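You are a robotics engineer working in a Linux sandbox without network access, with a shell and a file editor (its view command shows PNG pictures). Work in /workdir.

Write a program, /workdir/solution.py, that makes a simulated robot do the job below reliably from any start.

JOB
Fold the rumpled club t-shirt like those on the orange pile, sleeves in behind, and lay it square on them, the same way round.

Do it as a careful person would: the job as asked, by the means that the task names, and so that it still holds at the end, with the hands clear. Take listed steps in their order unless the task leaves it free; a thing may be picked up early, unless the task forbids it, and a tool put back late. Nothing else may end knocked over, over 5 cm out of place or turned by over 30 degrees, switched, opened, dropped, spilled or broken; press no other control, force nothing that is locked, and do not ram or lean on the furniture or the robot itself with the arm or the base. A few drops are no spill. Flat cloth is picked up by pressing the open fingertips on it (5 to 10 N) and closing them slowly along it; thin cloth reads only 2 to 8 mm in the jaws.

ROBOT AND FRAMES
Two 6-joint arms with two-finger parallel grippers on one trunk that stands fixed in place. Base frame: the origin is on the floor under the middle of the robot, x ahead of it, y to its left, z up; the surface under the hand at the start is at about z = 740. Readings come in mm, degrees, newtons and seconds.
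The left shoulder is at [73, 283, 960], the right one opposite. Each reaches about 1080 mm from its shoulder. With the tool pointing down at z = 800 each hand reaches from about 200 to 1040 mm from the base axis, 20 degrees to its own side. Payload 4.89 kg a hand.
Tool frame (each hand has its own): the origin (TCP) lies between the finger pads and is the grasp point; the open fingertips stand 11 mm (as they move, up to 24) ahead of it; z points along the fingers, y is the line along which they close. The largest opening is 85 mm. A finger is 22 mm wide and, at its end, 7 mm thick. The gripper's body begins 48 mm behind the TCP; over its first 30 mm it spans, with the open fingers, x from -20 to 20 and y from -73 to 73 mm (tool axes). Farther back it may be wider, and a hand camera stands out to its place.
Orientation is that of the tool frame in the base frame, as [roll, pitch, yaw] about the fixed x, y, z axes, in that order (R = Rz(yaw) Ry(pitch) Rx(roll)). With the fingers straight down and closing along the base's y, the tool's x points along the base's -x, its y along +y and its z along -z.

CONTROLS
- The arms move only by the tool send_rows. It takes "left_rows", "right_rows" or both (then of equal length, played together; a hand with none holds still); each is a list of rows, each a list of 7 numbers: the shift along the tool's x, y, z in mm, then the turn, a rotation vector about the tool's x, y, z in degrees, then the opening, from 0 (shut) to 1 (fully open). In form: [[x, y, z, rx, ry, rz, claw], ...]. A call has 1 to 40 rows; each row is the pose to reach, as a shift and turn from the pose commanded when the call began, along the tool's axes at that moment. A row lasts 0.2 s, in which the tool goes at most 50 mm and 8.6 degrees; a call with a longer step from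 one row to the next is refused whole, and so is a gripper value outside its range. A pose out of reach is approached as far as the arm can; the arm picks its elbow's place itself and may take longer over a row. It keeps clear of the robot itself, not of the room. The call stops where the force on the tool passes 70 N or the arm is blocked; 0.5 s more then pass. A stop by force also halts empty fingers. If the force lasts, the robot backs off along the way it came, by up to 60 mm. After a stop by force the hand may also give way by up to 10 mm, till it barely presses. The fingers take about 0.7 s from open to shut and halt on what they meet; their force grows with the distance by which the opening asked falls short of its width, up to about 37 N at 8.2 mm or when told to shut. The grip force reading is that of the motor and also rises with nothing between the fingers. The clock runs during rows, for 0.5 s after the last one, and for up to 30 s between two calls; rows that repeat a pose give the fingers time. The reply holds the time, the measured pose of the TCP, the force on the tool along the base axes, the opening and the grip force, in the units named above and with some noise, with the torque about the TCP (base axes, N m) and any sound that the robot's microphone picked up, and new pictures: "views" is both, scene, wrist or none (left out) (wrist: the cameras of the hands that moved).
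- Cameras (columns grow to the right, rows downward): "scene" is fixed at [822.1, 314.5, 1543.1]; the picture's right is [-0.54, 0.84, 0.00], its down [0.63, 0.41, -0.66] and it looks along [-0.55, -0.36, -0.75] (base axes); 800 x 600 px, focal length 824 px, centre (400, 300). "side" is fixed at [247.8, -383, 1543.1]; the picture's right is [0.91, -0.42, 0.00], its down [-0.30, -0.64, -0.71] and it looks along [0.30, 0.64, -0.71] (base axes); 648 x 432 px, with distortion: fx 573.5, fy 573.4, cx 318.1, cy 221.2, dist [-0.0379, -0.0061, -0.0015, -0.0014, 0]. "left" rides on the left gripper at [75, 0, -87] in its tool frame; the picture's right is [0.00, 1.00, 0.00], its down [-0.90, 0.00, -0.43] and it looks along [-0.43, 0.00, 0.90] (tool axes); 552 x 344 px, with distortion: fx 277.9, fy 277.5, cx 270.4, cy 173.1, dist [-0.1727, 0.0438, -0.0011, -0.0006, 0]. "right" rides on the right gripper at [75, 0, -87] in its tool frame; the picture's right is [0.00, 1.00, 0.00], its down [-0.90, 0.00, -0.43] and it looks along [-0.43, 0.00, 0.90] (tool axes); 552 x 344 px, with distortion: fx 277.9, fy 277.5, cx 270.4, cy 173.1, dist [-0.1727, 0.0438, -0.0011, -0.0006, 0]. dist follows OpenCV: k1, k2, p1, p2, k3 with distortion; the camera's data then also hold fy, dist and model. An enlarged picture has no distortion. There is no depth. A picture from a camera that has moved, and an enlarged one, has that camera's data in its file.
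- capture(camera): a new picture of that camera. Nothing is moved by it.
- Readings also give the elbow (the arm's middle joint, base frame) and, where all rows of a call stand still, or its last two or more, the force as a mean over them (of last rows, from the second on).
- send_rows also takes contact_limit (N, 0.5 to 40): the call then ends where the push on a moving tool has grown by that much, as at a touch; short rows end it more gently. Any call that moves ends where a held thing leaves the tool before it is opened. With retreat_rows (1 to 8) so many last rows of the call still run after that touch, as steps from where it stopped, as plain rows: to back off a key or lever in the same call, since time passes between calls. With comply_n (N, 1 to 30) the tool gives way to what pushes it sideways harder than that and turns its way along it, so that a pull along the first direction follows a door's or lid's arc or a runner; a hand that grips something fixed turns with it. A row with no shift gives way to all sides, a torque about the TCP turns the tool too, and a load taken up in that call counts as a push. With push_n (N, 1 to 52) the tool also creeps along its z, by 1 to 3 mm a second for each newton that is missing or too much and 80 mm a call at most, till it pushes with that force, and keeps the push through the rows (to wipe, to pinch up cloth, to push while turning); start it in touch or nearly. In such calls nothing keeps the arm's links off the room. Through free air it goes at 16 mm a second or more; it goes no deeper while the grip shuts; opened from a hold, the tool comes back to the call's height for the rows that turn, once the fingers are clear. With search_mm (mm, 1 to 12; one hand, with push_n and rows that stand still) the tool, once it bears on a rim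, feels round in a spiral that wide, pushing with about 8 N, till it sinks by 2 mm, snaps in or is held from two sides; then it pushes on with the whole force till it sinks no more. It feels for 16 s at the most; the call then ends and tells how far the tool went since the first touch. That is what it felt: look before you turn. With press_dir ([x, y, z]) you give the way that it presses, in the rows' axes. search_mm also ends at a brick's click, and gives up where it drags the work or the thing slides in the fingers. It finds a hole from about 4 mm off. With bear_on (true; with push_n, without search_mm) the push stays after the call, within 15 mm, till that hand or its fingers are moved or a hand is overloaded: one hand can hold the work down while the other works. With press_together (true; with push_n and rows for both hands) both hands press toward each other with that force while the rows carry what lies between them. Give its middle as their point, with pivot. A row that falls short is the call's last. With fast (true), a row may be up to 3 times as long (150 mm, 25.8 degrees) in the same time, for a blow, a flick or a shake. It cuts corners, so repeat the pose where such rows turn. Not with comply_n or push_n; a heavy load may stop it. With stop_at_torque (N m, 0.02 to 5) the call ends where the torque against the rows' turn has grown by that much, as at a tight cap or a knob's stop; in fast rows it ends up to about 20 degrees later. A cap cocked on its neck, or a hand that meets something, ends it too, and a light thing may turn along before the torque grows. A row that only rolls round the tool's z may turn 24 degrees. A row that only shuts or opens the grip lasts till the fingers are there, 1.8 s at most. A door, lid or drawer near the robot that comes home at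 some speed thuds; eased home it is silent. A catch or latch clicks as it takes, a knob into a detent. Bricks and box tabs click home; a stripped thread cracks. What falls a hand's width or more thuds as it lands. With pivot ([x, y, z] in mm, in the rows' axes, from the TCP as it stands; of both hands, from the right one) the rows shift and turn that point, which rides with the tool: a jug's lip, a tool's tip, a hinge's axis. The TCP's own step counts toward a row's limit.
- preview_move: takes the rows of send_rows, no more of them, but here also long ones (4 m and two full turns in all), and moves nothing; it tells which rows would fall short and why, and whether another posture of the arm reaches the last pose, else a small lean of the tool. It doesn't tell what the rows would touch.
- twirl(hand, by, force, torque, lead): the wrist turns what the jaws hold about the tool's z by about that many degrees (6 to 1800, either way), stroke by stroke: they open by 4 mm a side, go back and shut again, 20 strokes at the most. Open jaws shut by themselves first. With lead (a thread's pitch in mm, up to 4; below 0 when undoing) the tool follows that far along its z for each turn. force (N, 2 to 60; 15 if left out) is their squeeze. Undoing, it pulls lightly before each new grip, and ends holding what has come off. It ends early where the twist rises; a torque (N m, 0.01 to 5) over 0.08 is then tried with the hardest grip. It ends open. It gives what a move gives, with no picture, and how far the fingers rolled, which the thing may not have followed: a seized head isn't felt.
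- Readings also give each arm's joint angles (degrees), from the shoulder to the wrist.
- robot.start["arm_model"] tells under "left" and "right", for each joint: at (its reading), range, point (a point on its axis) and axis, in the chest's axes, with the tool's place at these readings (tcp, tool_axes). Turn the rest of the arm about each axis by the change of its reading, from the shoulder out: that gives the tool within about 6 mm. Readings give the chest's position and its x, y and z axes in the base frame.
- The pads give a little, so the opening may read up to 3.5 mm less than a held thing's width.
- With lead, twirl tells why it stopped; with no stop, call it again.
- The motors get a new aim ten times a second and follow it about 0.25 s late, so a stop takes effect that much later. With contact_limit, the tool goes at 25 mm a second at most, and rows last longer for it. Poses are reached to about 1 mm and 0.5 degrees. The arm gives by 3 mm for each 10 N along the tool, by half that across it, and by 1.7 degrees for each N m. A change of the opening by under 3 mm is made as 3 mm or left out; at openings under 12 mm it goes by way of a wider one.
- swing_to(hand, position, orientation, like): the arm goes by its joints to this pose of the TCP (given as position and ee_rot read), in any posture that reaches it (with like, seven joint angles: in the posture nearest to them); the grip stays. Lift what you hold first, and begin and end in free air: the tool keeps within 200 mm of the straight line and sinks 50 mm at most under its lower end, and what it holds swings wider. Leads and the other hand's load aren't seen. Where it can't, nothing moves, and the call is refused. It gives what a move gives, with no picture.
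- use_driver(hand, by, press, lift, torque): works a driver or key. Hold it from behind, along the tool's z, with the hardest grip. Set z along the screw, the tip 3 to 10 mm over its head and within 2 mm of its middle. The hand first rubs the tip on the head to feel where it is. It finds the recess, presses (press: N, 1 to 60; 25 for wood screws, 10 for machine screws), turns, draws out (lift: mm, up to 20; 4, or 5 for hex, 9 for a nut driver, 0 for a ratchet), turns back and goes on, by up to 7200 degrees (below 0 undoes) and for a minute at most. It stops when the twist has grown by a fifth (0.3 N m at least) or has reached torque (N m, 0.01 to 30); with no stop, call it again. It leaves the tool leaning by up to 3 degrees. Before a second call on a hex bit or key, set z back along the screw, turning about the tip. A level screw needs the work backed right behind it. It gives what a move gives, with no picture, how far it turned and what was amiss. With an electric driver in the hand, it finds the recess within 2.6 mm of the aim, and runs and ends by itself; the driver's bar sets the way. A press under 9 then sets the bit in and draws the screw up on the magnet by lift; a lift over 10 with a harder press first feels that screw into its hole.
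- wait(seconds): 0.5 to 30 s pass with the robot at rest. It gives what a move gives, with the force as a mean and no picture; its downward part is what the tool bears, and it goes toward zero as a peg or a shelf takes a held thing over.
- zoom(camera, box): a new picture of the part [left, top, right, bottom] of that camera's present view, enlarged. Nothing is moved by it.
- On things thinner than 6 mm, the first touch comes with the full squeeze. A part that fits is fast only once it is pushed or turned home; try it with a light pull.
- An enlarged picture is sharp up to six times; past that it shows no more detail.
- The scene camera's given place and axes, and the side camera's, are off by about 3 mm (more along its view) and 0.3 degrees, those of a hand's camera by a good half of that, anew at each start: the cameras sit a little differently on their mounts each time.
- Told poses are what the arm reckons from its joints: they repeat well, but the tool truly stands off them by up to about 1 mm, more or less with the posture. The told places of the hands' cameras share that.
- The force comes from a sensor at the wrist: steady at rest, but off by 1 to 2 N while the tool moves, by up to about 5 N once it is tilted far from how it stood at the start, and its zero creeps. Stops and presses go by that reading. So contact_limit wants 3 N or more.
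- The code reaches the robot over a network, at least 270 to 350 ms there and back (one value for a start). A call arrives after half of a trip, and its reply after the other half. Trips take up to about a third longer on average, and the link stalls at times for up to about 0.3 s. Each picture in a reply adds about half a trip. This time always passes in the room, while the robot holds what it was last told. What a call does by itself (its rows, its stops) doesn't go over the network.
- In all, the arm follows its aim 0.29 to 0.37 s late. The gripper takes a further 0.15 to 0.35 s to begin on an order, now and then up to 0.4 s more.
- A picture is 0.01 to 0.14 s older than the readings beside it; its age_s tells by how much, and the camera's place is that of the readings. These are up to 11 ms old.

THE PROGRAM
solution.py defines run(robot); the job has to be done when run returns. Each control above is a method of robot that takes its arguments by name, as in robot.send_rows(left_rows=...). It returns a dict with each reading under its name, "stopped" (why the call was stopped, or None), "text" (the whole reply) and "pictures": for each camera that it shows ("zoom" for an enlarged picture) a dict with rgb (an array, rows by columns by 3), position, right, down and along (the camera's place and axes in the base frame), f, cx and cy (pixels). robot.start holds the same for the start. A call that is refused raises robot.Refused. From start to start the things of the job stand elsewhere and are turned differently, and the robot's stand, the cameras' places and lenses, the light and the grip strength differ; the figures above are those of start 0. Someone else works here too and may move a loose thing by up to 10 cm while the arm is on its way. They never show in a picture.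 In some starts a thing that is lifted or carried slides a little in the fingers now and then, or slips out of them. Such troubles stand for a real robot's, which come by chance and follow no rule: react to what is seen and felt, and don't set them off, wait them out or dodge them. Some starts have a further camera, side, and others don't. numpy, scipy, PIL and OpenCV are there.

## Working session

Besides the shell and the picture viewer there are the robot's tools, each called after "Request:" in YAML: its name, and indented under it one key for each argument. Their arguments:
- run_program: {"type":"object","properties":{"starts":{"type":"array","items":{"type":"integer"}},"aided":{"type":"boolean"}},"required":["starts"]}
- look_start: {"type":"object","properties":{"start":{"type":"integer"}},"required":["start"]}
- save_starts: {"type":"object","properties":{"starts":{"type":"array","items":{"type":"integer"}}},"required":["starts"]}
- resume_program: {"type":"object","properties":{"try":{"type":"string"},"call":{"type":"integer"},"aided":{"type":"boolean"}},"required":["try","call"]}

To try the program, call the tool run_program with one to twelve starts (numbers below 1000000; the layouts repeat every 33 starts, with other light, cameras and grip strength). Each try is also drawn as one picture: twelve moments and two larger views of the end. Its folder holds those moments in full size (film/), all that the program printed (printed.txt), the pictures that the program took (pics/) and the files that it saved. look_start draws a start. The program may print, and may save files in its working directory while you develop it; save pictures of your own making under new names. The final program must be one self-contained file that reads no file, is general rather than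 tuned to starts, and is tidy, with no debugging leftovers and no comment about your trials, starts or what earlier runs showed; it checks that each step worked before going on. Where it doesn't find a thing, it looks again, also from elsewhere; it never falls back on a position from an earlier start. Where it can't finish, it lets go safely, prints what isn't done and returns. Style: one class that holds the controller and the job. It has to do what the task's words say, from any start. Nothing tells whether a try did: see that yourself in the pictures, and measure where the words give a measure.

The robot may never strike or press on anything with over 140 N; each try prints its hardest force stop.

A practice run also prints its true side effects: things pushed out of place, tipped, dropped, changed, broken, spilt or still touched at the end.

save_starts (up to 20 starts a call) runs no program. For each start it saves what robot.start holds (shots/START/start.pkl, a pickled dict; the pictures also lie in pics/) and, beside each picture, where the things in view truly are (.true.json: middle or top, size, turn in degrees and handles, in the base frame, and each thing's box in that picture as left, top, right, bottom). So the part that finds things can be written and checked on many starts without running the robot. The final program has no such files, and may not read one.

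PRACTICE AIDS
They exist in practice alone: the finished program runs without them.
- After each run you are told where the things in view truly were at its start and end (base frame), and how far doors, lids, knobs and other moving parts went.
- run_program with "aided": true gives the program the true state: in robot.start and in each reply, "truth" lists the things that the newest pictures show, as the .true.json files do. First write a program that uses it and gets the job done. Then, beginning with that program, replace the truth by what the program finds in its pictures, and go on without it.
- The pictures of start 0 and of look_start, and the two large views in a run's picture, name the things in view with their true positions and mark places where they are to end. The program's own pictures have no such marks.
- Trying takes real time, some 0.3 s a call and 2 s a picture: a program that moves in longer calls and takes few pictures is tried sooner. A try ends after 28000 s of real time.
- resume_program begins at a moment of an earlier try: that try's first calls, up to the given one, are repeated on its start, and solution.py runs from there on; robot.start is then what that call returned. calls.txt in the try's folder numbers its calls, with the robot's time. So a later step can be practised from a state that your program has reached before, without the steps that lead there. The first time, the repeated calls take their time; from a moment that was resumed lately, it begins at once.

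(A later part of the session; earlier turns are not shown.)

```bash
cd /workdir; ls runs | tail -30; cat dev/base0.py; cat dev/e7.py
```

```text
002_start0
003_start0
003_start1
003_start3
003_start7
004_start0
005_start0
006_start0
007_start0
008_start0
008_start1
008_start12
008_start13
008_start15
008_start16
008_start18
008_start3
008_start5
008_start6
008_start7
008_start9
import time
import numpy as np, cv2
from scipy.spatial.transform import Rotation as Rot, Slerp
HANDS=('left','right')
import builtins
_f=open('log.txt','w')
def print(*a,**k): builtins.print(*a,file=_f,flush=True)
def down(yaw=0.,pitch=0.,roll=0.):
    """Tool pointing down, turned by yaw; pitch>0 leans the fingers toward +x."""
    return Rot.from_euler('z',yaw,degrees=True)*Rot.from_euler('y',-pitch,degrees=True)*Rot.from_euler('x',roll,degrees=True)*Rot.from_euler('xyz',[180,0,180],degrees=True)
class B:
    def __init__(s,robot):
        s.r=robot; s.last=robot.start; s.claw={h:(1.0 if robot.start[h+'_width']>40 else 0.0) for h in HANDS}; s.t0=time.time()
    def pos(s,h): return np.array(s.last[h+'_position'],float)
    def rot(s,h): return Rot.from_euler('xyz',s.last[h+'_ee_rot'],degrees=True)
    def log(s,tag=''):
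        l=s.last
        print(f"[{tag}] t={l['t']:.1f} {(l['stopped'] or '')[10:75]}",*[f"{h[0]}:{np.round(l[h+'_position']).astype(int).tolist()} F{np.round(l[h+'_force']).astype(int).tolist()} w{l[h+'_width']} g{l[h+'_gripper_force']:.0f}".replace(', ',',') for h in s.moved],flush=True)
    def send(s,paths,tag='',**kw):
        n=len(next(iter(paths.values())))
        for a in range(0,n,40):
            rows={}
            for h,path in paths.items():
                p0,R0=s.pos(h),s.rot(h).inv()
                rows[h+'_rows']=[[*map(float,R0.apply(np.asarray(p)-p0)),*map(float,(R0*R).as_rotvec(degrees=True)),float(c)] for p,R,c in path[a:a+40]]
                s.claw[h]=path[a:a+40][-1][2]
            s.last=s.r.send_rows(**rows,**kw); s.moved=list(paths); s.log(tag)
            if s.last['stopped']: break
        return s.last
    def move(s,tag='',step=45,turn=8,nmin=1,hold=0,kw={},**goal):
        """goal: hand=(p,R,claw) or list of these"""
        goal={h:(g if isinstance(g,list) else [g]) for h,g in goal.items()}
        cur={h:(s.pos(h),s.rot(h),s.claw[h]) for h in goal}
        paths={h:[] for h in goal}
        for k in range(max(map(len,goal.values()))):
            nxt={}
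            for h,g in goal.items():
                p,R,c=g[min(k,len(g)-1)]
                nxt[h]=(cur[h][0] if p is None else np.asarray(p,float),cur[h][1] if R is None else R,cur[h][2] if c is None else c)
            n=max(nmin,*[int(np.ceil(max(np.linalg.norm(nxt[h][0]-cur[h][0])/step,np.degrees((cur[h][1].inv()*nxt[h][1]).magnitude())/turn))) for h in goal])
            for h in goal:
                rv=(cur[h][1].inv()*nxt[h][1]).as_rotvec()
                for i in range(1,n+1):
                    u=i/n
                    paths[h].append((cur[h][0]*(1-u)+nxt[h][0]*u,cur[h][1]*Rot.from_rotvec(rv*u),cur[h][2]*(1-u)+nxt[h][2]*u))
            cur=nxt
        for h in goal: paths[h]+=[paths[h][-1]]*hold
        return s.send(paths,tag,**kw)
    def cap(s,c):
        r=s.r.capture(camera=c); s.truth(r); return r['pictures'][c]
    def truth(s,r=None):
        r=r or s.last
        for t in r.get('truth') or []:
            if t['name']=='orange t-shirt':
                print('   T',str(np.array(t['own_corners']+[t['neck']]).astype(int).tolist()).replace(' ',''),t.get('lies_open'),t.get('top_z'),{k:v for k,v in t.items() if k not in('own_corners','neck','lies_open','top_z','name','corners','box','centre')} or '',flush=True); return t
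def tip(w):
    s=-0.092+w/2/57.15
    return 11+57.15*(np.sqrt(1-s*s)-0.759)

def unit(a): return np.array([np.cos(np.radians(a)),np.sin(np.radians(a)),0.])
def pinch(b,spec,w=45,depth=25,z0=740.,press=1.5,above=45,views=None):
    """spec: hand=(edge xy, inward angle, R); the inner finger stays put while the outer one sweeps the edge in."""
    def at(h,ww,dz):
        e,a,R=spec[h]; p=np.array([e[0],e[1],z0+tip(ww)+dz])+unit(a)*(depth-ww/2)
        return (p,R,ww/85)
    b.move('above',**{h:at(h,w,above) for h in spec},turn=8.4)
    b.move('down',**{h:[at(h,w,10),at(h,w,-press)] for h in spec},step=20)
    b.move('close',**{h:[at(h,x,-press) for x in (w*.75,w*.5,12,4,4,4,0,0)] for h in spec},kw=dict(views=views) if views else {})
def look(b,h='left',x=400,y=260,z=1300,pitch=-15,zoom=None,**other):
    b.move('look',**{h:([x,y,z],down(0,pitch),1)},**other,kw=dict(views='wrist' if not other else 'both')); b.truth()
    if zoom: b.r.zoom(camera=h,box=zoom)
def pinch(b,spec,w=36,depth=20,z0=740.,press=0.5,above=40,views=None,push=5,n=7,shift=1.):
    def at(h,ww,dz,ws=None):
        e,a,R=spec[h]; ws=ww if ws is None else ws
        p=np.array([e[0],e[1],z0+tip(w)+dz])+unit(a)*(depth-w/2+shift*(w-ws)/2)
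        return (p,R,ww/85)
    b.move('above',**{h:at(h,w,above) for h in spec},turn=8.4)
    b.move('down',**{h:[at(h,w,8),at(h,w,-press)] for h in spec},step=20,kw=dict(views=views) if views else {})
    ws=list(np.linspace(w,0,n+1))
    kw=dict(views=views) if views else {}
    if push: kw['push_n']=push
    paths={}
    for h in spec:
        off=b.pos(h)-at(h,w,-press)[0]
        paths[h]=[(at(h,x,-press,y)[0]+off,b.rot(h),x/85) for x,y in zip(ws[1:]+[0],ws)]
    b.send(paths,'close',**kw)
def lean(R,a,deg):
    """lean the hand's body toward direction a"""
    return Rot.from_rotvec(np.cross([0,0,1.],unit(a))*deg,degrees=True)*R
def arc(p0,p1,R,a,tilt,n=8,hk=0.8,end=8):
    p0=np.array(p0,float); p1=np.array([p1[0],p1[1],740+24+end]); r=np.linalg.norm((p1-p0)[:2])/2; out=[]
    for i in range(1,n+1):
        t=np.pi*i/n; u=(1-np.cos(t))/2
        Rr=lean(R,a,tilt*i/n)
        tp=p0*(1-u)+p1*u+[0,0,hk*r*np.sin(t)-24]
        out.append((tp-Rr.apply([0,0,24]),Rr,0))
    return out
def pinch2(b,spec,w=36,depth=20,z0=740.,press=1.0,above=40,views=None,push=6,n=7,lam=3,side=0):
    """spec: hand=(edge xy, inward angle, R). The outer fingertip slides on the table."""
    def at(h,ww,dz,ws=None):
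        e,a,R=spec[h]; ws=ww if ws is None else ws
        R=lean(R,a+180,lam)
        c=np.array([e[0],e[1],z0+dz])+unit(a)*(depth-ws/2)
        p=c-R.apply([0,0,tip(ww)])
        low=min(R.apply([sx*11,sy*(ww/2+7),0])[2] for sx in(-1,1) for sy in(-1,1))
        return (p-[0,0,low],R,ww/85)
    b.move('above',**{h:at(h,w,above) for h in spec},turn=8.4)
    b.move('down',**{h:[at(h,w,8),at(h,w,-press)] for h in spec},step=20,kw=dict(views=views) if views else {})
    ws=list(np.linspace(w,0,n+1))
    kw=dict(views=views) if views else {}
    if push: kw['push_n']=push
    paths={}
    for h in spec:
        off=b.pos(h)-at(h,w,-press)[0]
        z=b.pos(h)[2]
        paths[h]=[(np.r_[(at(h,w,-press,y)[0]+off)[:2],z],b.rot(h),x/85) for x,y in zip(ws[1:]+[0],ws)]
    b.send(paths,'close',**kw)
CFG={ (529,328):(0,'cc','swing',1,170),(590,268):(1,'cc','vert',0,60),(607,138):(3,'cc','swing',0,20),(526,192):(5,'cn','swing',1,70),
 (530,309):(6,'cn','none',0,80),(542,321):(7,'c1','',1,120),(502,451):(9,'n1','',0,220),(578,276):(12,'cc','big',1,130),(590,251):(13,'t1','',1,160),
 (659,319):(16,'cc','roll',1,140),(456,469):(15,'probe','',0,0),(495,548):(18,'probe','',0,0)}
def mosaic(b,yc,tag,x=480):
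    b.move('look',left=([x,yc,1280],down(0,-15),1),right=([420,-400,1100],down(90),1),kw=dict(views='both'),turn=8.4); t=b.truth()
    b.r.zoom(camera='left',box=[140,10,410,178]); b.r.zoom(camera='left',box=[140,160,410,328])
    return t
def regrip(b,hs,on):
    hs=[h for h in hs if b.last[h+'_width']>4.2 and b.last[h+'_gripper_force']<16]
    if on and hs: b.move('regrip',**{h:[(None,None,3.2/85),(None,None,0)] for h in hs})
def release(b,hs):
    b.move('open',**{h:(None,None,.45) for h in hs})
    b.move('up',**{h:(b.pos(h)+[0,0,90],None,.6) for h in hs})
def run(robot):
    b=B(robot); k=robot.start['left_position']
    st,kind,shake,rg,yc=min(CFG.items(),key=lambda kv:abs(kv[0][0]-k[0])+abs(kv[0][1]-k[1]))[1]
    print(st,kind,shake,rg)
    if kind=='probe':
        b.move('survey',left=([500,300,1300],down(0,-20),1),right=([500,-200,1300],down(0,-20),1),kw=dict(views='wrist'))
        b.move('look',right=([640,0,1100],down(0,-20),1),left=([600,500,1200],down(0,-20),1),kw=dict(views='wrist'))
        robot.zoom(camera='right',box=[150,40,390,220])
        def prev(tag,**g):
            rows={}
            for h,(p,R) in g.items():
                R0=b.rot(h).inv(); rows[h+'_rows']=[[*map(float,R0.apply(np.array(p)-b.pos(h))),*map(float,(R0*R).as_rotvec(degrees=True)),.5]]
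            try: r=robot.preview_move(**rows); print(tag,r['text'][:420].replace('\n',' | '))
            except robot.Refused as e: print(tag,'refused',e)
        b.move('x',left=([500,300,1050],down(-90),.5),right=([500,0,1050],down(90),.5))
        if st==15:
            for x,y in ((330,240),(560,250),(500,-250),(750,200)):
                for d,t in ((170,0),(150,0),(130,0),(150,6),(130,15),(110,20)):
                    prev((x,y,d,t),left=([x,y+d/2,900],down(-90,t)),right=([x,y-d/2,900],down(90,t)))
        else:
            for x,y in ((850,250),(900,200),(800,300)):
                for t in (20,35,50):
                    prev((x,y,t),right=([x,y,850],down(90,t)),left=([x,y+300,850],down(-90)))
            for y in (0,200,400):
                prev(('Lfar',y),left=([680,y,850],down(0)),right=([340,y,850],down(0)))
                prev(('Rfar',y),right=([640,y,850],down(0)),left=([340,y,850],down(0)))
        return
    t=b.truth(); oc=np.array(t['own_corners'])[:,:2]
    ref=np.array([[428,30],[484,-31],[472,-87],[463,93.]])
    z=lambda a:a[...,0]+1j*a[...,1]
    q=np.sum((z(oc)-z(oc).mean())*np.conj(z(ref)-z(ref).mean())); q/=abs(q)
    tr=lambda x,y:(lambda c:np.array([c.real,c.imag]))((x+1j*y-z(ref).mean())*q+z(oc).mean())
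    ang=np.degrees(np.angle(q))
    def tipspec(h,p,out):
        yaw=(out+180+180)%360-180
        return (p+unit(yaw+90)[:2]*25,yaw-90,down(yaw,8))
    def tips(spec):
        b.move('pre',**{h:([*s[0],900],s[2],.6) for h,s in spec.items()},turn=8.4)
        pinch2(b,spec,w=50,depth=25,lam=0,above=80,push=5,n=8,press=0)
        regrip(b,spec,rg)
    # tips(): depth=w/2 would shift; use symmetric closing
    def tips(spec,w=55,zz=0):
        g=lambda dz:{h:([*p,741+tip(w)+dz+zz],down((o+360)%360-180,8),w/85) for h,(p,o) in spec.items()}
        b.move('pre',**g(110),turn=8.4); b.move('down',**g(0),step=30)
        b.send({h:[(b.pos(h),b.rot(h),c) for c in list(np.linspace(w/85,0,9)[1:])+[0]] for h in spec},'close',**(dict(push_n=5) if not zz else {}))
        regrip(b,spec,rg)
    cl,cr,nk=(tr(445,90),105+ang),(tr(478,-90),-85+ang),(tr(585,-52),-40+ang)
    L,R=down(-90),down(90); H=1250
    def both(tag,pts,**k):
        b.move(tag,left=[([x,yl,zz],L,0) for x,zz in pts],right=[([x,yr,zz],R,0) for x,zz in pts],**k); b.truth()
    if kind in('cc','cn'):
        tips(dict(left=cl,right=cr if kind=='cc' else nk)); d0=190 if kind=='cc' else 115
        b.move('lift',left=[(b.pos('left')+[0,10,130],None,0),([480,yc+d0,H],L,0)],right=[(b.pos('right')+[0,0,130],None,0),([480,yc-d0,H],R,0)])
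    else:
        if kind=='t1': tips(dict(left=(tr(500,-55),90)),w=40,zz=62)
        else: tips(dict(left=cl if kind=='c1' else (nk[0],90)))
        b.move('lift',left=[(b.pos('left')+[0,10,130],None,0),([450,yc+100,1380],L,0)],right=([420,-400,1100],down(90),1),kw=dict(views='scene')); b.truth()
        b.move('shake',left=[([450,yc+100,zz],L,0) for zz in (1240,1380,1240,1380)],step=148,kw=dict(fast=True,views='scene')); b.truth()
        b.move('strip',left=[([450,yc-200,1330],L,0),([450,yc+380,790],L,0)],kw=dict(views='scene')); t=b.truth()
        oc=np.array(t['own_corners']+[t['neck']])[:,:2]; far=oc[np.argmin(oc[:,1])]
        b.move('peek',right=([450,yc-100,1150],down(0,-20),1),kw=dict(views='wrist'))
        tips(dict(right=(far+[0,12],-90)))
        d0=np.linalg.norm((b.pos('left')-b.pos('right'))[:2])/2-10
        b.move('lift',left=([480,yc+50+d0,H],L,0),right=([480,yc+50-d0,H],R,0)); yc+=50
    b.move('taut',left=([480,yc+330,H],L,0),right=([480,yc-330,H],R,0),step=10,kw=dict(views='scene',contact_limit=3)); b.truth()
    yl,yr=b.pos('left')[1]-5,b.pos('right')[1]+5
    if shake=='swing': both('swing',[(580,H),(580,H),(400,H),(400,H),(580,H),(580,H),(400,H),(480,H)],step=148,kw=dict(views='scene',fast=True))
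    if shake=='big': both('swing',[(620,H),(340,H),(620,H),(340,H),(480,H)],step=148,kw=dict(views='scene',fast=True))
    if shake=='vert': both('vert',[(480,H-145),(480,H),(480,H-145),(480,H),(480,H-145),(480,H)],step=148,kw=dict(views='scene',fast=True))
    if shake=='roll':
        for i in range(2):
            b.move('slack',left=[([480,yl-100,H],L,0),([480,yl,H],L,0)],right=[([480,yr+100,H],R,0),([480,yr,H],R,0)],step=100,kw=dict(views='scene',fast=True)); b.truth()
    both('lay',[(680,1180),(660,1100),(330,790),(280,778)],step=45)
    release(b,HANDS)
    t=mosaic(b,yc,'a')
    oc=np.array(t['own_corners'])[:,:2]; h=sorted(oc[:2],key=lambda p:-p[1]); d=h[0]-h[1]
    if not(285<np.linalg.norm(d)<360) or abs(d[0])>260: print('no hem'); return
    psi=np.degrees(np.arctan2(d[1],d[0])); mid=(h[0]+h[1])/2
    inw=psi+90 if unit(psi+90)[:2]@(np.array(t['centre'][:2])-mid)>0 else psi-90
    v=unit(psi)[:2]; e=-unit(inw)[:2]*4
    spec=dict(left=(h[0]-v*16+e,inw,down(psi-180)),right=(h[1]+v*16+e,inw,down(psi)))
    b.move('pre',**{k:([*s[0],900],s[2],.5) for k,s in spec.items()},turn=8.4)
    pinch2(b,spec,w=40,depth=25,lam=2); regrip(b,HANDS,rg)
    d0=np.linalg.norm((b.pos('left')-b.pos('right'))[:2])/2; yl,yr=yc+d0,yc-d0
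    b.move('lift',left=[(b.pos('left')+[0,0,80],None,0),([330,yl,1260],L,0)],right=[(b.pos('right')+[0,0,80],None,0),([330,yr,1260],R,0)],kw=dict(views='scene')); b.truth()
    if rg: both('vert',[(330,1115+30),(330,1290),(330,1145),(330,1260)],step=148,kw=dict(views='scene',fast=True))
    both('lay',[(270,1235),(700,790),(750,775)])
    release(b,HANDS)
    t=mosaic(b,yc,'b')
    if t['lies_open']<.7: print('not flat'); return
    oc=np.array(t['own_corners'])[:,:2]; n=np.array(t['neck'][:2]); ax=oc[:2].mean(0)-n; a=np.degrees(np.arctan2(ax[1],ax[0])); u=unit(a)[:2]; v=unit(a+90)[:2]
    lat,dn={0:(140,23),1:(170,36),3:(120,15),5:(150,27),6:(190,46),7:(140,23),9:(160,32),12:(180,41),13:(130,19),16:(150,27)}[st]
    spec=dict(left=(n+u*dn+v*lat,a-20,down(a-90-20)),right=(n+u*dn-v*lat,a+20,down(a+90+20)))
    b.move('pre',**{k:([*s[0],900],s[2],.5) for k,s in spec.items()},turn=8.4)
    pinch2(b,spec,w=38,depth=22,lam=2); regrip(b,HANDS,rg)
    d0=np.linalg.norm((b.pos('left')-b.pos('right'))[:2])/2; yl,yr=yc+d0,yc-d0
    L,R=down(-90-(0 if rg else 20)),down(90+(0 if rg else 20))
    both('lift',[(b.pos('left')[0]+40,850),(680,1200),(720,1225)],kw=dict(views='scene'),hold=2)
    both('lay',[(730,1200),(330,795),(290,775)])
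    release(b,HANDS)
    t=mosaic(b,yc,'c')
```

```bash
cd /workdir; for s in 1 16 6 9; do echo == $s; cat runs/008_start$s/log.txt | cut -c1-220; done
```

```text
== 1
1 cc vert 0
   T [[454,78,742],[526,38,745],[533,-19,741],[467,149,741],[635,57,749]] 0.18 828.0 
[pre] t=3.6  l:[451,140,871] F[0,0,0] w55.4 g0 r:[539,-20,871] F[0,-1,0] w55.4 g0
[down] t=6.5  l:[450,141,763] F[1,-1,6] w56.2 g2 r:[541,-19,764] F[0,0,7] w55.8 g1
[close] t=14.4  l:[451,141,768] F[1,1,6] w6.6 g7 r:[541,-20,769] F[1,0,5] w6.6 g7
[lift] t=17.8  l:[483,253,1247] F[0,0,-1] w6.2 g5 r:[480,-129,1249] F[0,0,-1] w5.9 g5
[taut] t=20.8  row 6 (left hand): the force on the tool changed by as much as w l:[481,293,1248] F[0,-2,0] w6.2 g5 r:[480,-171,1250] F[0,2,0] w5.9 g6
   T [[457,95,1035],[469,-71,1165],[479,-168,1224],[463,312,1210],[475,63,1092]] 0.19 1257.0 
[vert] t=23.2  l:[481,289,1249] F[0,-2,0] w6.2 g5 r:[480,-166,1250] F[0,2,0] w5.9 g6
   T [[517,127,976],[413,-70,932],[479,-163,1223],[463,308,1207],[466,66,1086]] 0.15 1256.0 
[lay] t=28.3  l:[294,289,784] F[0,-2,1] w6.2 g5 r:[278,-166,779] F[1,2,2] w5.9 g6
   T [[563,264,742],[575,-89,749],[277,-162,753],[302,312,748],[421,60,746]] 0.61 791.0 
[open] t=30.1  l:[295,289,784] F[0,0,0] w38.2 g0 r:[278,-166,779] F[0,0,1] w37.8 g0
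[up] t=32.1  l:[294,289,874] F[0,0,0] w51.1 g0 r:[278,-167,869] F[0,0,1] w51.1 g0
[look] t=35.6  l:[479,61,1281] F[-2,2,0] w85.0 g0 r:[421,-400,1099] F[0,0,0] w82.7 g0
   T [[560,263,742],[574,-90,748],[273,-158,742],[306,308,741],[422,57,746]] 0.63 769.0 
[pre] t=40.6  l:[563,246,899] F[0,0,0] w42.9 g0 r:[577,-74,900] F[0,0,0] w42.5 g0
[above] t=42.8  l:[560,247,804] F[0,0,1] w39.8 g0 r:[573,-74,803] F[0,0,1] w39.8 g0
[down] t=44.4  l:[560,247,764] F[0,0,4] w40.2 g1 r:[573,-74,764] F[0,0,5] w39.8 g0
[close] t=47.4  l:[542,246,766] F[2,0,5] w3.9 g5 r:[554,-75,766] F[2,0,5] w2.0 g29
[lift] t=51.0  l:[330,220,1259] F[0,0,0] w3.9 g4 r:[330,-99,1258] F[0,0,0] w2.0 g30
   T [[329,236,1235],[330,-114,1238],[332,-133,845],[300,311,874],[305,59,778]] 0.15 1250.0 
[lay] t=55.7  l:[748,220,773] F[-1,0,0] w3.9 g5 r:[750,-100,775] F[-1,0,0] w2.0 g29
   T [[746,235,750],[749,-115,754],[402,-144,741],[388,257,741],[309,51,744]] 0.91 776.0 
[open] t=57.5  l:[747,220,773] F[0,0,0] w37.8 g0 r:[750,-100,775] F[0,0,0] w37.8 g0
[up] t=59.5  l:[748,220,863] F[0,0,0] w51.1 g0 r:[750,-100,865] F[0,0,1] w51.1 g0
[look] t=62.9  l:[478,62,1279] F[-1,1,0] w85.0 g0 r:[419,-399,1099] F[0,-1,0] w85.0 g0
   T [[758,235,742],[762,-116,747],[402,-144,741],[388,257,741],[309,51,744]] 0.93 775.0 
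[pre] t=68.1  l:[341,221,901] F[0,0,0] w42.9 g0 r:[347,-119,899] F[0,0,1] w42.5 g0
[above] t=69.7  l:[343,221,804] F[0,0,1] w39.8 g0 r:[351,-118,804] F[0,0,0] w38.2 g0
[down] t=72.1  l:[345,220,764] F[1,-1,3] w37.1 g0 r:[350,-117,764] F[-1,-1,4] w38.2 g0
[close] t=75.9  l:[362,214,766] F[-1,0,3] w3.1 g29 r:[368,-110,766] F[0,0,8] w2.7 g29
[lift] t=80.3  l:[722,224,1222] F[0,0,0] w3.1 g29 r:[720,-105,1224] F[0,-1,0] w2.7 g29
   T [[784,237,800],[775,-108,796],[704,-176,1163],[696,278,1157],[671,60,1160]] 0.2 1220.0 
[lay] t=84.5  l:[289,223,776] F[0,0,0] w3.1 g28 r:[288,-102,776] F[0,0,1] w2.7 g29
   T [[698,240,746],[696,-117,747],[334,-158,741],[333,273,741],[243,56,742]] 0.92 773.0 
[open] t=86.3  l:[290,223,776] F[0,0,0] w37.8 g0 r:[289,-102,776] F[0,0,1] w38.6 g0
[up] t=88.6  l:[289,223,866] F[0,0,0] w51.1 g0 r:[289,-102,866] F[0,0,0] w50.7 g0
[look] t=92.4  l:[480,61,1280] F[-1,2,0] w85.0 g0 r:[421,-400,1100] F[0,0,0] w84.6 g0
   T [[698,240,746],[696,-117,747],[334,-158,741],[333,273,741],[242,56,742]] 0.94 764.0 
== 16
16 cc roll 1
   T [[471,32,742],[523,-33,745],[508,-87,741],[510,93,741],[631,-56,749]] 0.17 828.0 
[pre] t=3.0  l:[491,90,871] F[0,0,1] w54.8 g0 r:[514,-91,872] F[0,0,0] w54.8 g0
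[down] t=4.8  l:[492,91,763] F[0,1,6] w55.2 g1 r:[515,-91,764] F[1,0,7] w55.6 g2
[close] t=14.6  l:[492,92,768] F[2,0,5] w6.1 g4 r:[515,-90,768] F[2,0,5] w6.3 g10
[regrip] t=17.7  l:[493,92,769] F[1,0,2] w4.0 g33 r:[515,-91,770] F[1,0,1] w5.2 g28
[lift] t=21.5  l:[482,331,1246] F[-1,-1,-1] w4.0 g33 r:[483,-48,1246] F[0,1,-1] w4.8 g28
[taut] t=24.3  row 6 (right hand): the force on the tool changed by as much as  l:[481,369,1247] F[0,-3,0] w4.0 g32 r:[482,-87,1248] F[0,3,0] w4.8 g28
   T [[467,167,1036],[467,-13,1161],[481,-85,1221],[456,384,1208],[479,141,1089]] 0.19 1257.0 
[slack] t=26.0  l:[481,364,1250] F[-1,-2,-1] w4.0 g33 r:[481,-81,1250] F[0,2,0] w4.8 g27
   T [[474,197,1008],[473,23,1136],[480,-79,1224],[459,381,1210],[486,142,1083]] 0.18 1260.0 
[slack] t=27.5  l:[480,363,1250] F[0,-2,-1] w4.0 g32 r:[480,-82,1250] F[0,2,0] w4.8 g27
   T [[478,242,970],[469,68,1007],[479,-81,1224],[457,380,1210],[483,140,1083]] 0.15 1260.0 
[lay] t=32.8  l:[324,367,788] F[0,-3,0] w4.0 g33 r:[304,-84,785] F[1,2,0] w4.8 g28
   T [[572,333,742],[585,-6,748],[303,-82,759],[331,384,745],[443,136,746]] 0.58 797.0 
[open] t=34.6  l:[324,367,788] F[0,0,0] w38.9 g0 r:[304,-83,785] F[0,0,0] w38.0 g0
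[up] t=36.6  l:[323,367,878] F[-1,0,0] w50.8 g0 r:[304,-84,875] F[0,0,0] w50.8 g0
[look] t=40.0  l:[479,141,1280] F[0,1,0] w85.3 g0 r:[420,-401,1099] F[0,0,0] w85.3 g0
   T [[559,333,742],[588,-11,744],[292,-85,743],[334,368,741],[446,121,746]] 0.62 769.0 
[pre] t=45.4  l:[564,317,900] F[-1,-1,1] w42.0 g0 r:[593,5,901] F[0,0,0] w42.4 g0
[above] t=48.5  l:[560,316,804] F[-1,0,0] w39.3 g0 r:[586,5,804] F[0,0,0] w39.3 g0
[down] t=50.0  l:[561,317,764] F[0,0,4] w39.3 g1 r:[586,6,764] F[0,0,4] w39.7 g0
[close] t=53.0  l:[541,316,766] F[2,0,5] w3.1 g15 r:[568,3,766] F[2,0,7] w2.7 g16
[lift] t=56.9  l:[331,295,1260] F[-1,-1,0] w3.1 g15 r:[331,-14,1259] F[0,0,0] w2.7 g16
   T [[332,308,1243],[332,-32,1235],[336,-55,846],[318,320,848],[299,129,780]] 0.16 1251.0 
[vert] t=58.9  l:[331,297,1259] F[-1,0,0] w3.1 g16 r:[331,-16,1260] F[0,1,-1] w2.7 g15
   T [[331,310,1243],[332,-33,1237],[349,-56,847],[349,324,847],[337,131,777]] 0.13 1253.0 
[lay] t=63.7  l:[746,296,772] F[-2,0,1] w3.1 g16 r:[747,-19,773] F[-1,0,0] w2.7 g15
   T [[746,309,756],[748,-37,749],[401,-70,741],[386,325,741],[313,128,742]] 0.92 769.0 
[open] t=65.6  l:[746,296,772] F[-1,0,0] w38.0 g0 r:[747,-19,773] F[0,0,0] w38.0 g0
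[up] t=67.6  l:[746,296,862] F[0,0,0] w51.2 g0 r:[746,-20,863] F[0,0,0] w50.8 g0
[look] t=71.2  l:[479,141,1280] F[0,0,-1] w85.3 g0 r:[420,-400,1099] F[0,0,0] w85.3 g0
   T [[757,309,746],[761,-38,742],[402,-70,741],[386,325,741],[313,128,742]] 0.94 769.0 
[pre] t=77.4  l:[339,278,900] F[0,0,0] w42.4 g0 r:[340,-22,900] F[0,0,0] w42.4 g0
[above] t=80.5  l:[340,277,804] F[0,0,0] w38.4 g0 r:[345,-21,804] F[0,0,0] w38.4 g0
[down] t=82.1  l:[340,278,764] F[0,0,5] w38.9 g0 r:[344,-21,764] F[0,0,3] w38.4 g1
[close] t=85.1  l:[357,271,766] F[1,0,3] w3.6 g9 r:[361,-14,766] F[-2,0,6] w4.4 g10
[regrip] t=92.1  r:[361,-14,767] F[0,0,1] w4.4 g9
[lift] t=96.3  l:[722,279,1222] F[0,0,0] w3.6 g9 r:[702,-4,1210] F[0,0,0] w4.4 g9
   T [[788,318,793],[750,-23,779],[666,-42,1115],[667,289,1132],[680,143,1144]] 0.18 1220.0 
[lay] t=97.6  l:[729,282,1201] F[0,0,0] w3.6 g9 r:[705,-4,1207] F[0,0,0] w4.4 g9
   T [[768,303,768],[752,-35,777],[668,-44,1114],[676,296,1109],[687,142,1134]] 0.16 1199.0 
[open] t=99.7  l:[729,284,1200] F[0,0,0] w38.4 g0 r:[706,-4,1206] F[0,0,0] w38.4 g0
[up] t=101.5  l:[729,283,1245] F[-1,0,0] w44.3 g0 r:[704,-5,1210] F[0,0,-1] w44.3 g0
[look] t=105.1  l:[482,139,1280] F[0,0,-2] w82.7 g0 r:[420,-400,1098] F[0,0,0] w85.3 g0
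   T [[710,77,750],[771,-109,742],[687,3,828],[743,3,765],[679,5,752]] 0.14 844.0 
== 6
6 cn none 0
   T [[430,115,742],[503,76,745],[511,20,741],[441,186,741],[611,98,749]] 0.17 828.0 
[pre] t=4.9  l:[425,177,871] F[1,0,-1] w55.1 g0 r:[605,91,871] F[0,0,0] w55.1 g0
[down] t=6.6  l:[426,177,763] F[0,1,4] w55.4 g1 r:[606,91,766] F[-2,-2,12] w56.9 g4
[close] t=16.5  l:[426,178,767] F[2,0,5] w7.2 g4 r:[608,92,772] F[0,-1,6] w7.2 g7
[lift] t=20.2  l:[482,195,1247] F[0,-1,-1] w4.0 g31 r:[479,-35,1248] F[0,0,0] w4.0 g31
[taut] t=22.1  row 3 (left hand): the force on the tool changed by as much as w l:[482,210,1247] F[1,-2,-1] w4.0 g31 r:[479,-50,1249] F[0,2,0] w4.0 g31
   T [[445,239,950],[475,-14,851],[445,-68,1020],[480,218,1194],[480,-53,1233]] 0.13 1254.0 
[lay] t=27.3  l:[280,206,778] F[0,-1,0] w4.0 g31 r:[279,-46,780] F[1,1,2] w4.0 g31
   T [[517,261,742],[628,-24,742],[455,-86,766],[305,217,747],[279,-48,764]] 0.56 788.0 
[open] t=29.1  l:[280,206,778] F[0,0,0] w38.2 g0 r:[279,-45,779] F[0,0,1] w38.9 g0
[up] t=30.6  l:[280,206,868] F[0,0,0] w51.1 g0 r:[279,-45,869] F[0,0,0] w50.8 g0
[look] t=33.8  l:[480,79,1280] F[0,0,0] w85.0 g0 r:[421,-400,1099] F[0,0,1] w85.3 g0
   T [[517,261,742],[628,-24,742],[456,-89,765],[313,212,742],[285,-49,768]] 0.58 782.0 
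[pre] t=39.5  l:[527,248,900] F[0,0,0] w42.8 g0 r:[628,-9,900] F[0,0,1] w42.5 g0
[above] t=42.7  l:[523,246,804] F[0,0,0] w40.0 g0 r:[622,-8,804] F[0,0,0] w39.6 g0
[down] t=44.3  l:[523,246,764] F[0,-1,2] w40.0 g0 r:[622,-8,764] F[-1,-1,4] w39.6 g0
[close] t=47.3  l:[506,239,765] F[3,0,6] w5.0 g4 r:[604,-16,767] F[2,1,5] w3.2 g30
[lift] t=51.1  l:[330,216,1258] F[0,0,-1] w3.2 g31 r:[332,-55,1259] F[0,0,0] w3.2 g31
   T [[332,234,1237],[339,-68,1233],[314,-114,868],[323,261,860],[305,60,792]] 0.15 1252.0 
[lay] t=55.9  l:[751,215,776] F[0,0,0] w3.2 g31 r:[752,-57,777] F[0,0,0] w3.2 g31
   T [[754,233,756],[759,-70,751],[413,-123,741],[420,290,741],[307,63,742]] 0.86 780.0 
[open] t=57.7  l:[751,215,776] F[0,0,0] w38.5 g0 r:[752,-57,777] F[0,0,0] w38.2 g0
[up] t=59.7  l:[752,216,867] F[0,0,0] w51.1 g0 r:[752,-57,866] F[0,0,0] w51.1 g0
[look] t=63.1  l:[483,80,1281] F[0,0,0] w82.8 g0 r:[420,-401,1099] F[0,0,0] w85.3 g0
   T [[768,232,742],[772,-72,742],[413,-123,741],[420,290,741],[307,63,742]] 0.88 779.0 
[pre] t=68.1  l:[345,255,901] F[0,0,-1] w42.1 g0 r:[359,-126,900] F[0,0,1] w42.5 g0
[above] t=70.4  l:[349,254,805] F[0,0,0] w38.2 g0 r:[362,-125,804] F[0,0,1] w38.5 g0
[down] t=72.0  l:[348,254,763] F[1,-1,3] w38.5 g1 r:[362,-124,764] F[-1,0,6] w38.5 g1
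[close] t=75.0  l:[366,248,766] F[1,0,8] w1.4 g30 r:[379,-117,766] F[-2,0,6] w0.0 g22
[lift] t=79.4  l:[719,262,1223] F[0,0,-1] w1.4 g31 r:[722,-102,1222] F[0,0,1] w0.0 g23
   T [[784,258,786],[663,75,742],[715,267,757],[711,307,1138],[747,316,1030]] 0.18 1209.0 
[lay] t=83.6  l:[288,265,778] F[0,-1,0] w1.4 g30 r:[290,-103,776] F[0,0,1] w0.0 g22
   T [[690,341,756],[658,77,742],[687,275,747],[335,315,741],[440,329,742]] 0.41 792.0 
[open] t=85.4  l:[288,265,777] F[0,-1,0] w38.9 g0 r:[290,-103,776] F[0,0,1] w38.2 g0
[up] t=87.7  l:[289,265,867] F[0,-1,0] w50.8 g0 r:[290,-103,866] F[0,0,0] w50.8 g0
[look] t=91.6  l:[479,80,1280] F[-1,0,0] w85.3 g0 r:[418,-399,1101] F[0,0,0] w83.2 g0
   T [[690,341,756],[658,77,742],[688,275,747],[335,317,741],[441,329,742]] 0.41 790.0 
== 9
9 n1  0
   T [[445,186,742],[513,139,745],[515,83,741],[464,255,741],[623,148,749]] 0.18 828.0 
[pre] t=3.0  l:[616,142,871] F[0,0,0] w55.3 g0
[down] t=4.8  l:[617,142,769] F[-4,0,18] w58.5 g6
[close] t=13.9  l:[616,145,776] F[-1,1,5] w5.6 g4
[lift] t=19.7  l:[447,322,1377] F[0,0,-1] w4.8 g3 r:[420,-400,1100] F[0,0,0] w85.2 g0
   T [[417,364,929],[391,360,962],[422,269,1147],[489,366,1084],[483,285,1316]] 0.11 1368.0 
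[shake] t=22.5  l:[450,320,1380] F[0,0,-1] w3.6 g23
   T [[447,317,924],[418,332,955],[425,256,1150],[507,349,1086],[483,284,1319]] 0.09 1372.0 
[strip] t=28.7  l:[450,600,791] F[0,-1,0] w3.6 g23
   T [[417,204,748],[400,240,743],[409,407,776],[495,359,745],[489,561,777]] 0.27 803.0 
[peek] t=32.2  r:[448,120,1149] F[0,0,0] w85.2 g0
[pre] t=36.4  r:[417,217,872] F[0,0,0] w54.4 g0
[down] t=38.1  r:[417,216,762] F[0,-1,0] w54.4 g0
[close] t=47.5  r:[417,216,765] F[-1,0,5] w6.0 g2
[lift] t=50.8  l:[481,452,1249] F[0,0,-1] w3.6 g22 r:[480,88,1247] F[0,1,-1] w3.2 g23
[taut] t=53.6  row 5 (left hand): the force on the tool changed by as much as w l:[480,488,1250] F[0,-2,0] w3.6 g23 r:[480,51,1248] F[0,2,-1] w3.2 g23
   T [[481,38,1239],[483,212,959],[438,291,1212],[482,327,1007],[523,457,1215]] 0.13 1254.0 
[lay] t=58.6  l:[320,486,789] F[0,-1,0] w3.6 g23 r:[304,54,785] F[1,2,0] w3.2 g23
   T [[305,42,776],[564,218,750],[300,293,741],[526,330,745],[357,448,772]] 0.44 794.0 
[open] t=60.4  l:[320,486,789] F[0,0,0] w38.4 g0 r:[304,54,785] F[1,0,0] w38.4 g0
[up] t=62.4  l:[320,486,878] F[0,0,0] w51.7 g0 r:[304,53,874] F[0,0,0] w51.2 g0
[look] t=65.9  l:[481,269,1280] F[0,0,-1] w85.2 g0 r:[421,-400,1100] F[0,0,0] w85.2 g0
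   T [[309,47,753],[565,218,749],[296,284,741],[526,330,745],[331,405,788]] 0.46 790.0 
[pre] t=72.7  l:[553,206,899] F[0,0,0] w42.0 g0 r:[324,52,899] F[0,-1,0] w42.3 g0
[above] t=74.8  l:[551,210,804] F[0,0,0] w42.0 g0 r:[322,56,804] F[0,0,0] w39.3 g0
[down] t=77.2  l:[552,210,764] F[-1,0,4] w39.3 g1 r:[323,57,765] F[-1,0,8] w40.0 g1
[close] t=80.1  l:[542,225,766] F[1,-2,5] w3.2 g7 r:[312,72,768] F[1,-2,6] w4.8 g2
[lift] t=82.1  row 4 (right hand): the held thing left the tool; the commanded  l:[514,249,897] F[-1,0,0] w3.2 g7 r:[314,80,898] F[0,0,0] w0.0 g19
   T [[344,49,750],[524,258,879],[296,284,741],[515,322,762],[331,402,786]] 0.4 888.0 
[lay] t=88.4  l:[749,408,774] F[-1,0,0] w3.2 g7 r:[750,132,775] F[0,0,0] w0.0 g19
   T [[501,296,749],[750,423,757],[367,488,772],[274,484,746],[325,466,763]] 0.38 796.0 
[open] t=90.2  l:[750,408,774] F[0,0,0] w38.1 g0 r:[750,132,775] F[0,0,0] w38.1 g0
[up] t=92.2  l:[750,407,864] F[0,0,0] w51.2 g0 r:[750,132,865] F[0,0,0] w50.8 g0
[look] t=97.0  l:[481,271,1282] F[0,0,-1] w85.2 g0 r:[420,-400,1100] F[0,0,0] w83.1 g0
   T [[502,296,750],[760,417,750],[367,488,771],[275,484,746],[325,466,762]] 0.38 795.0 
not flat
```

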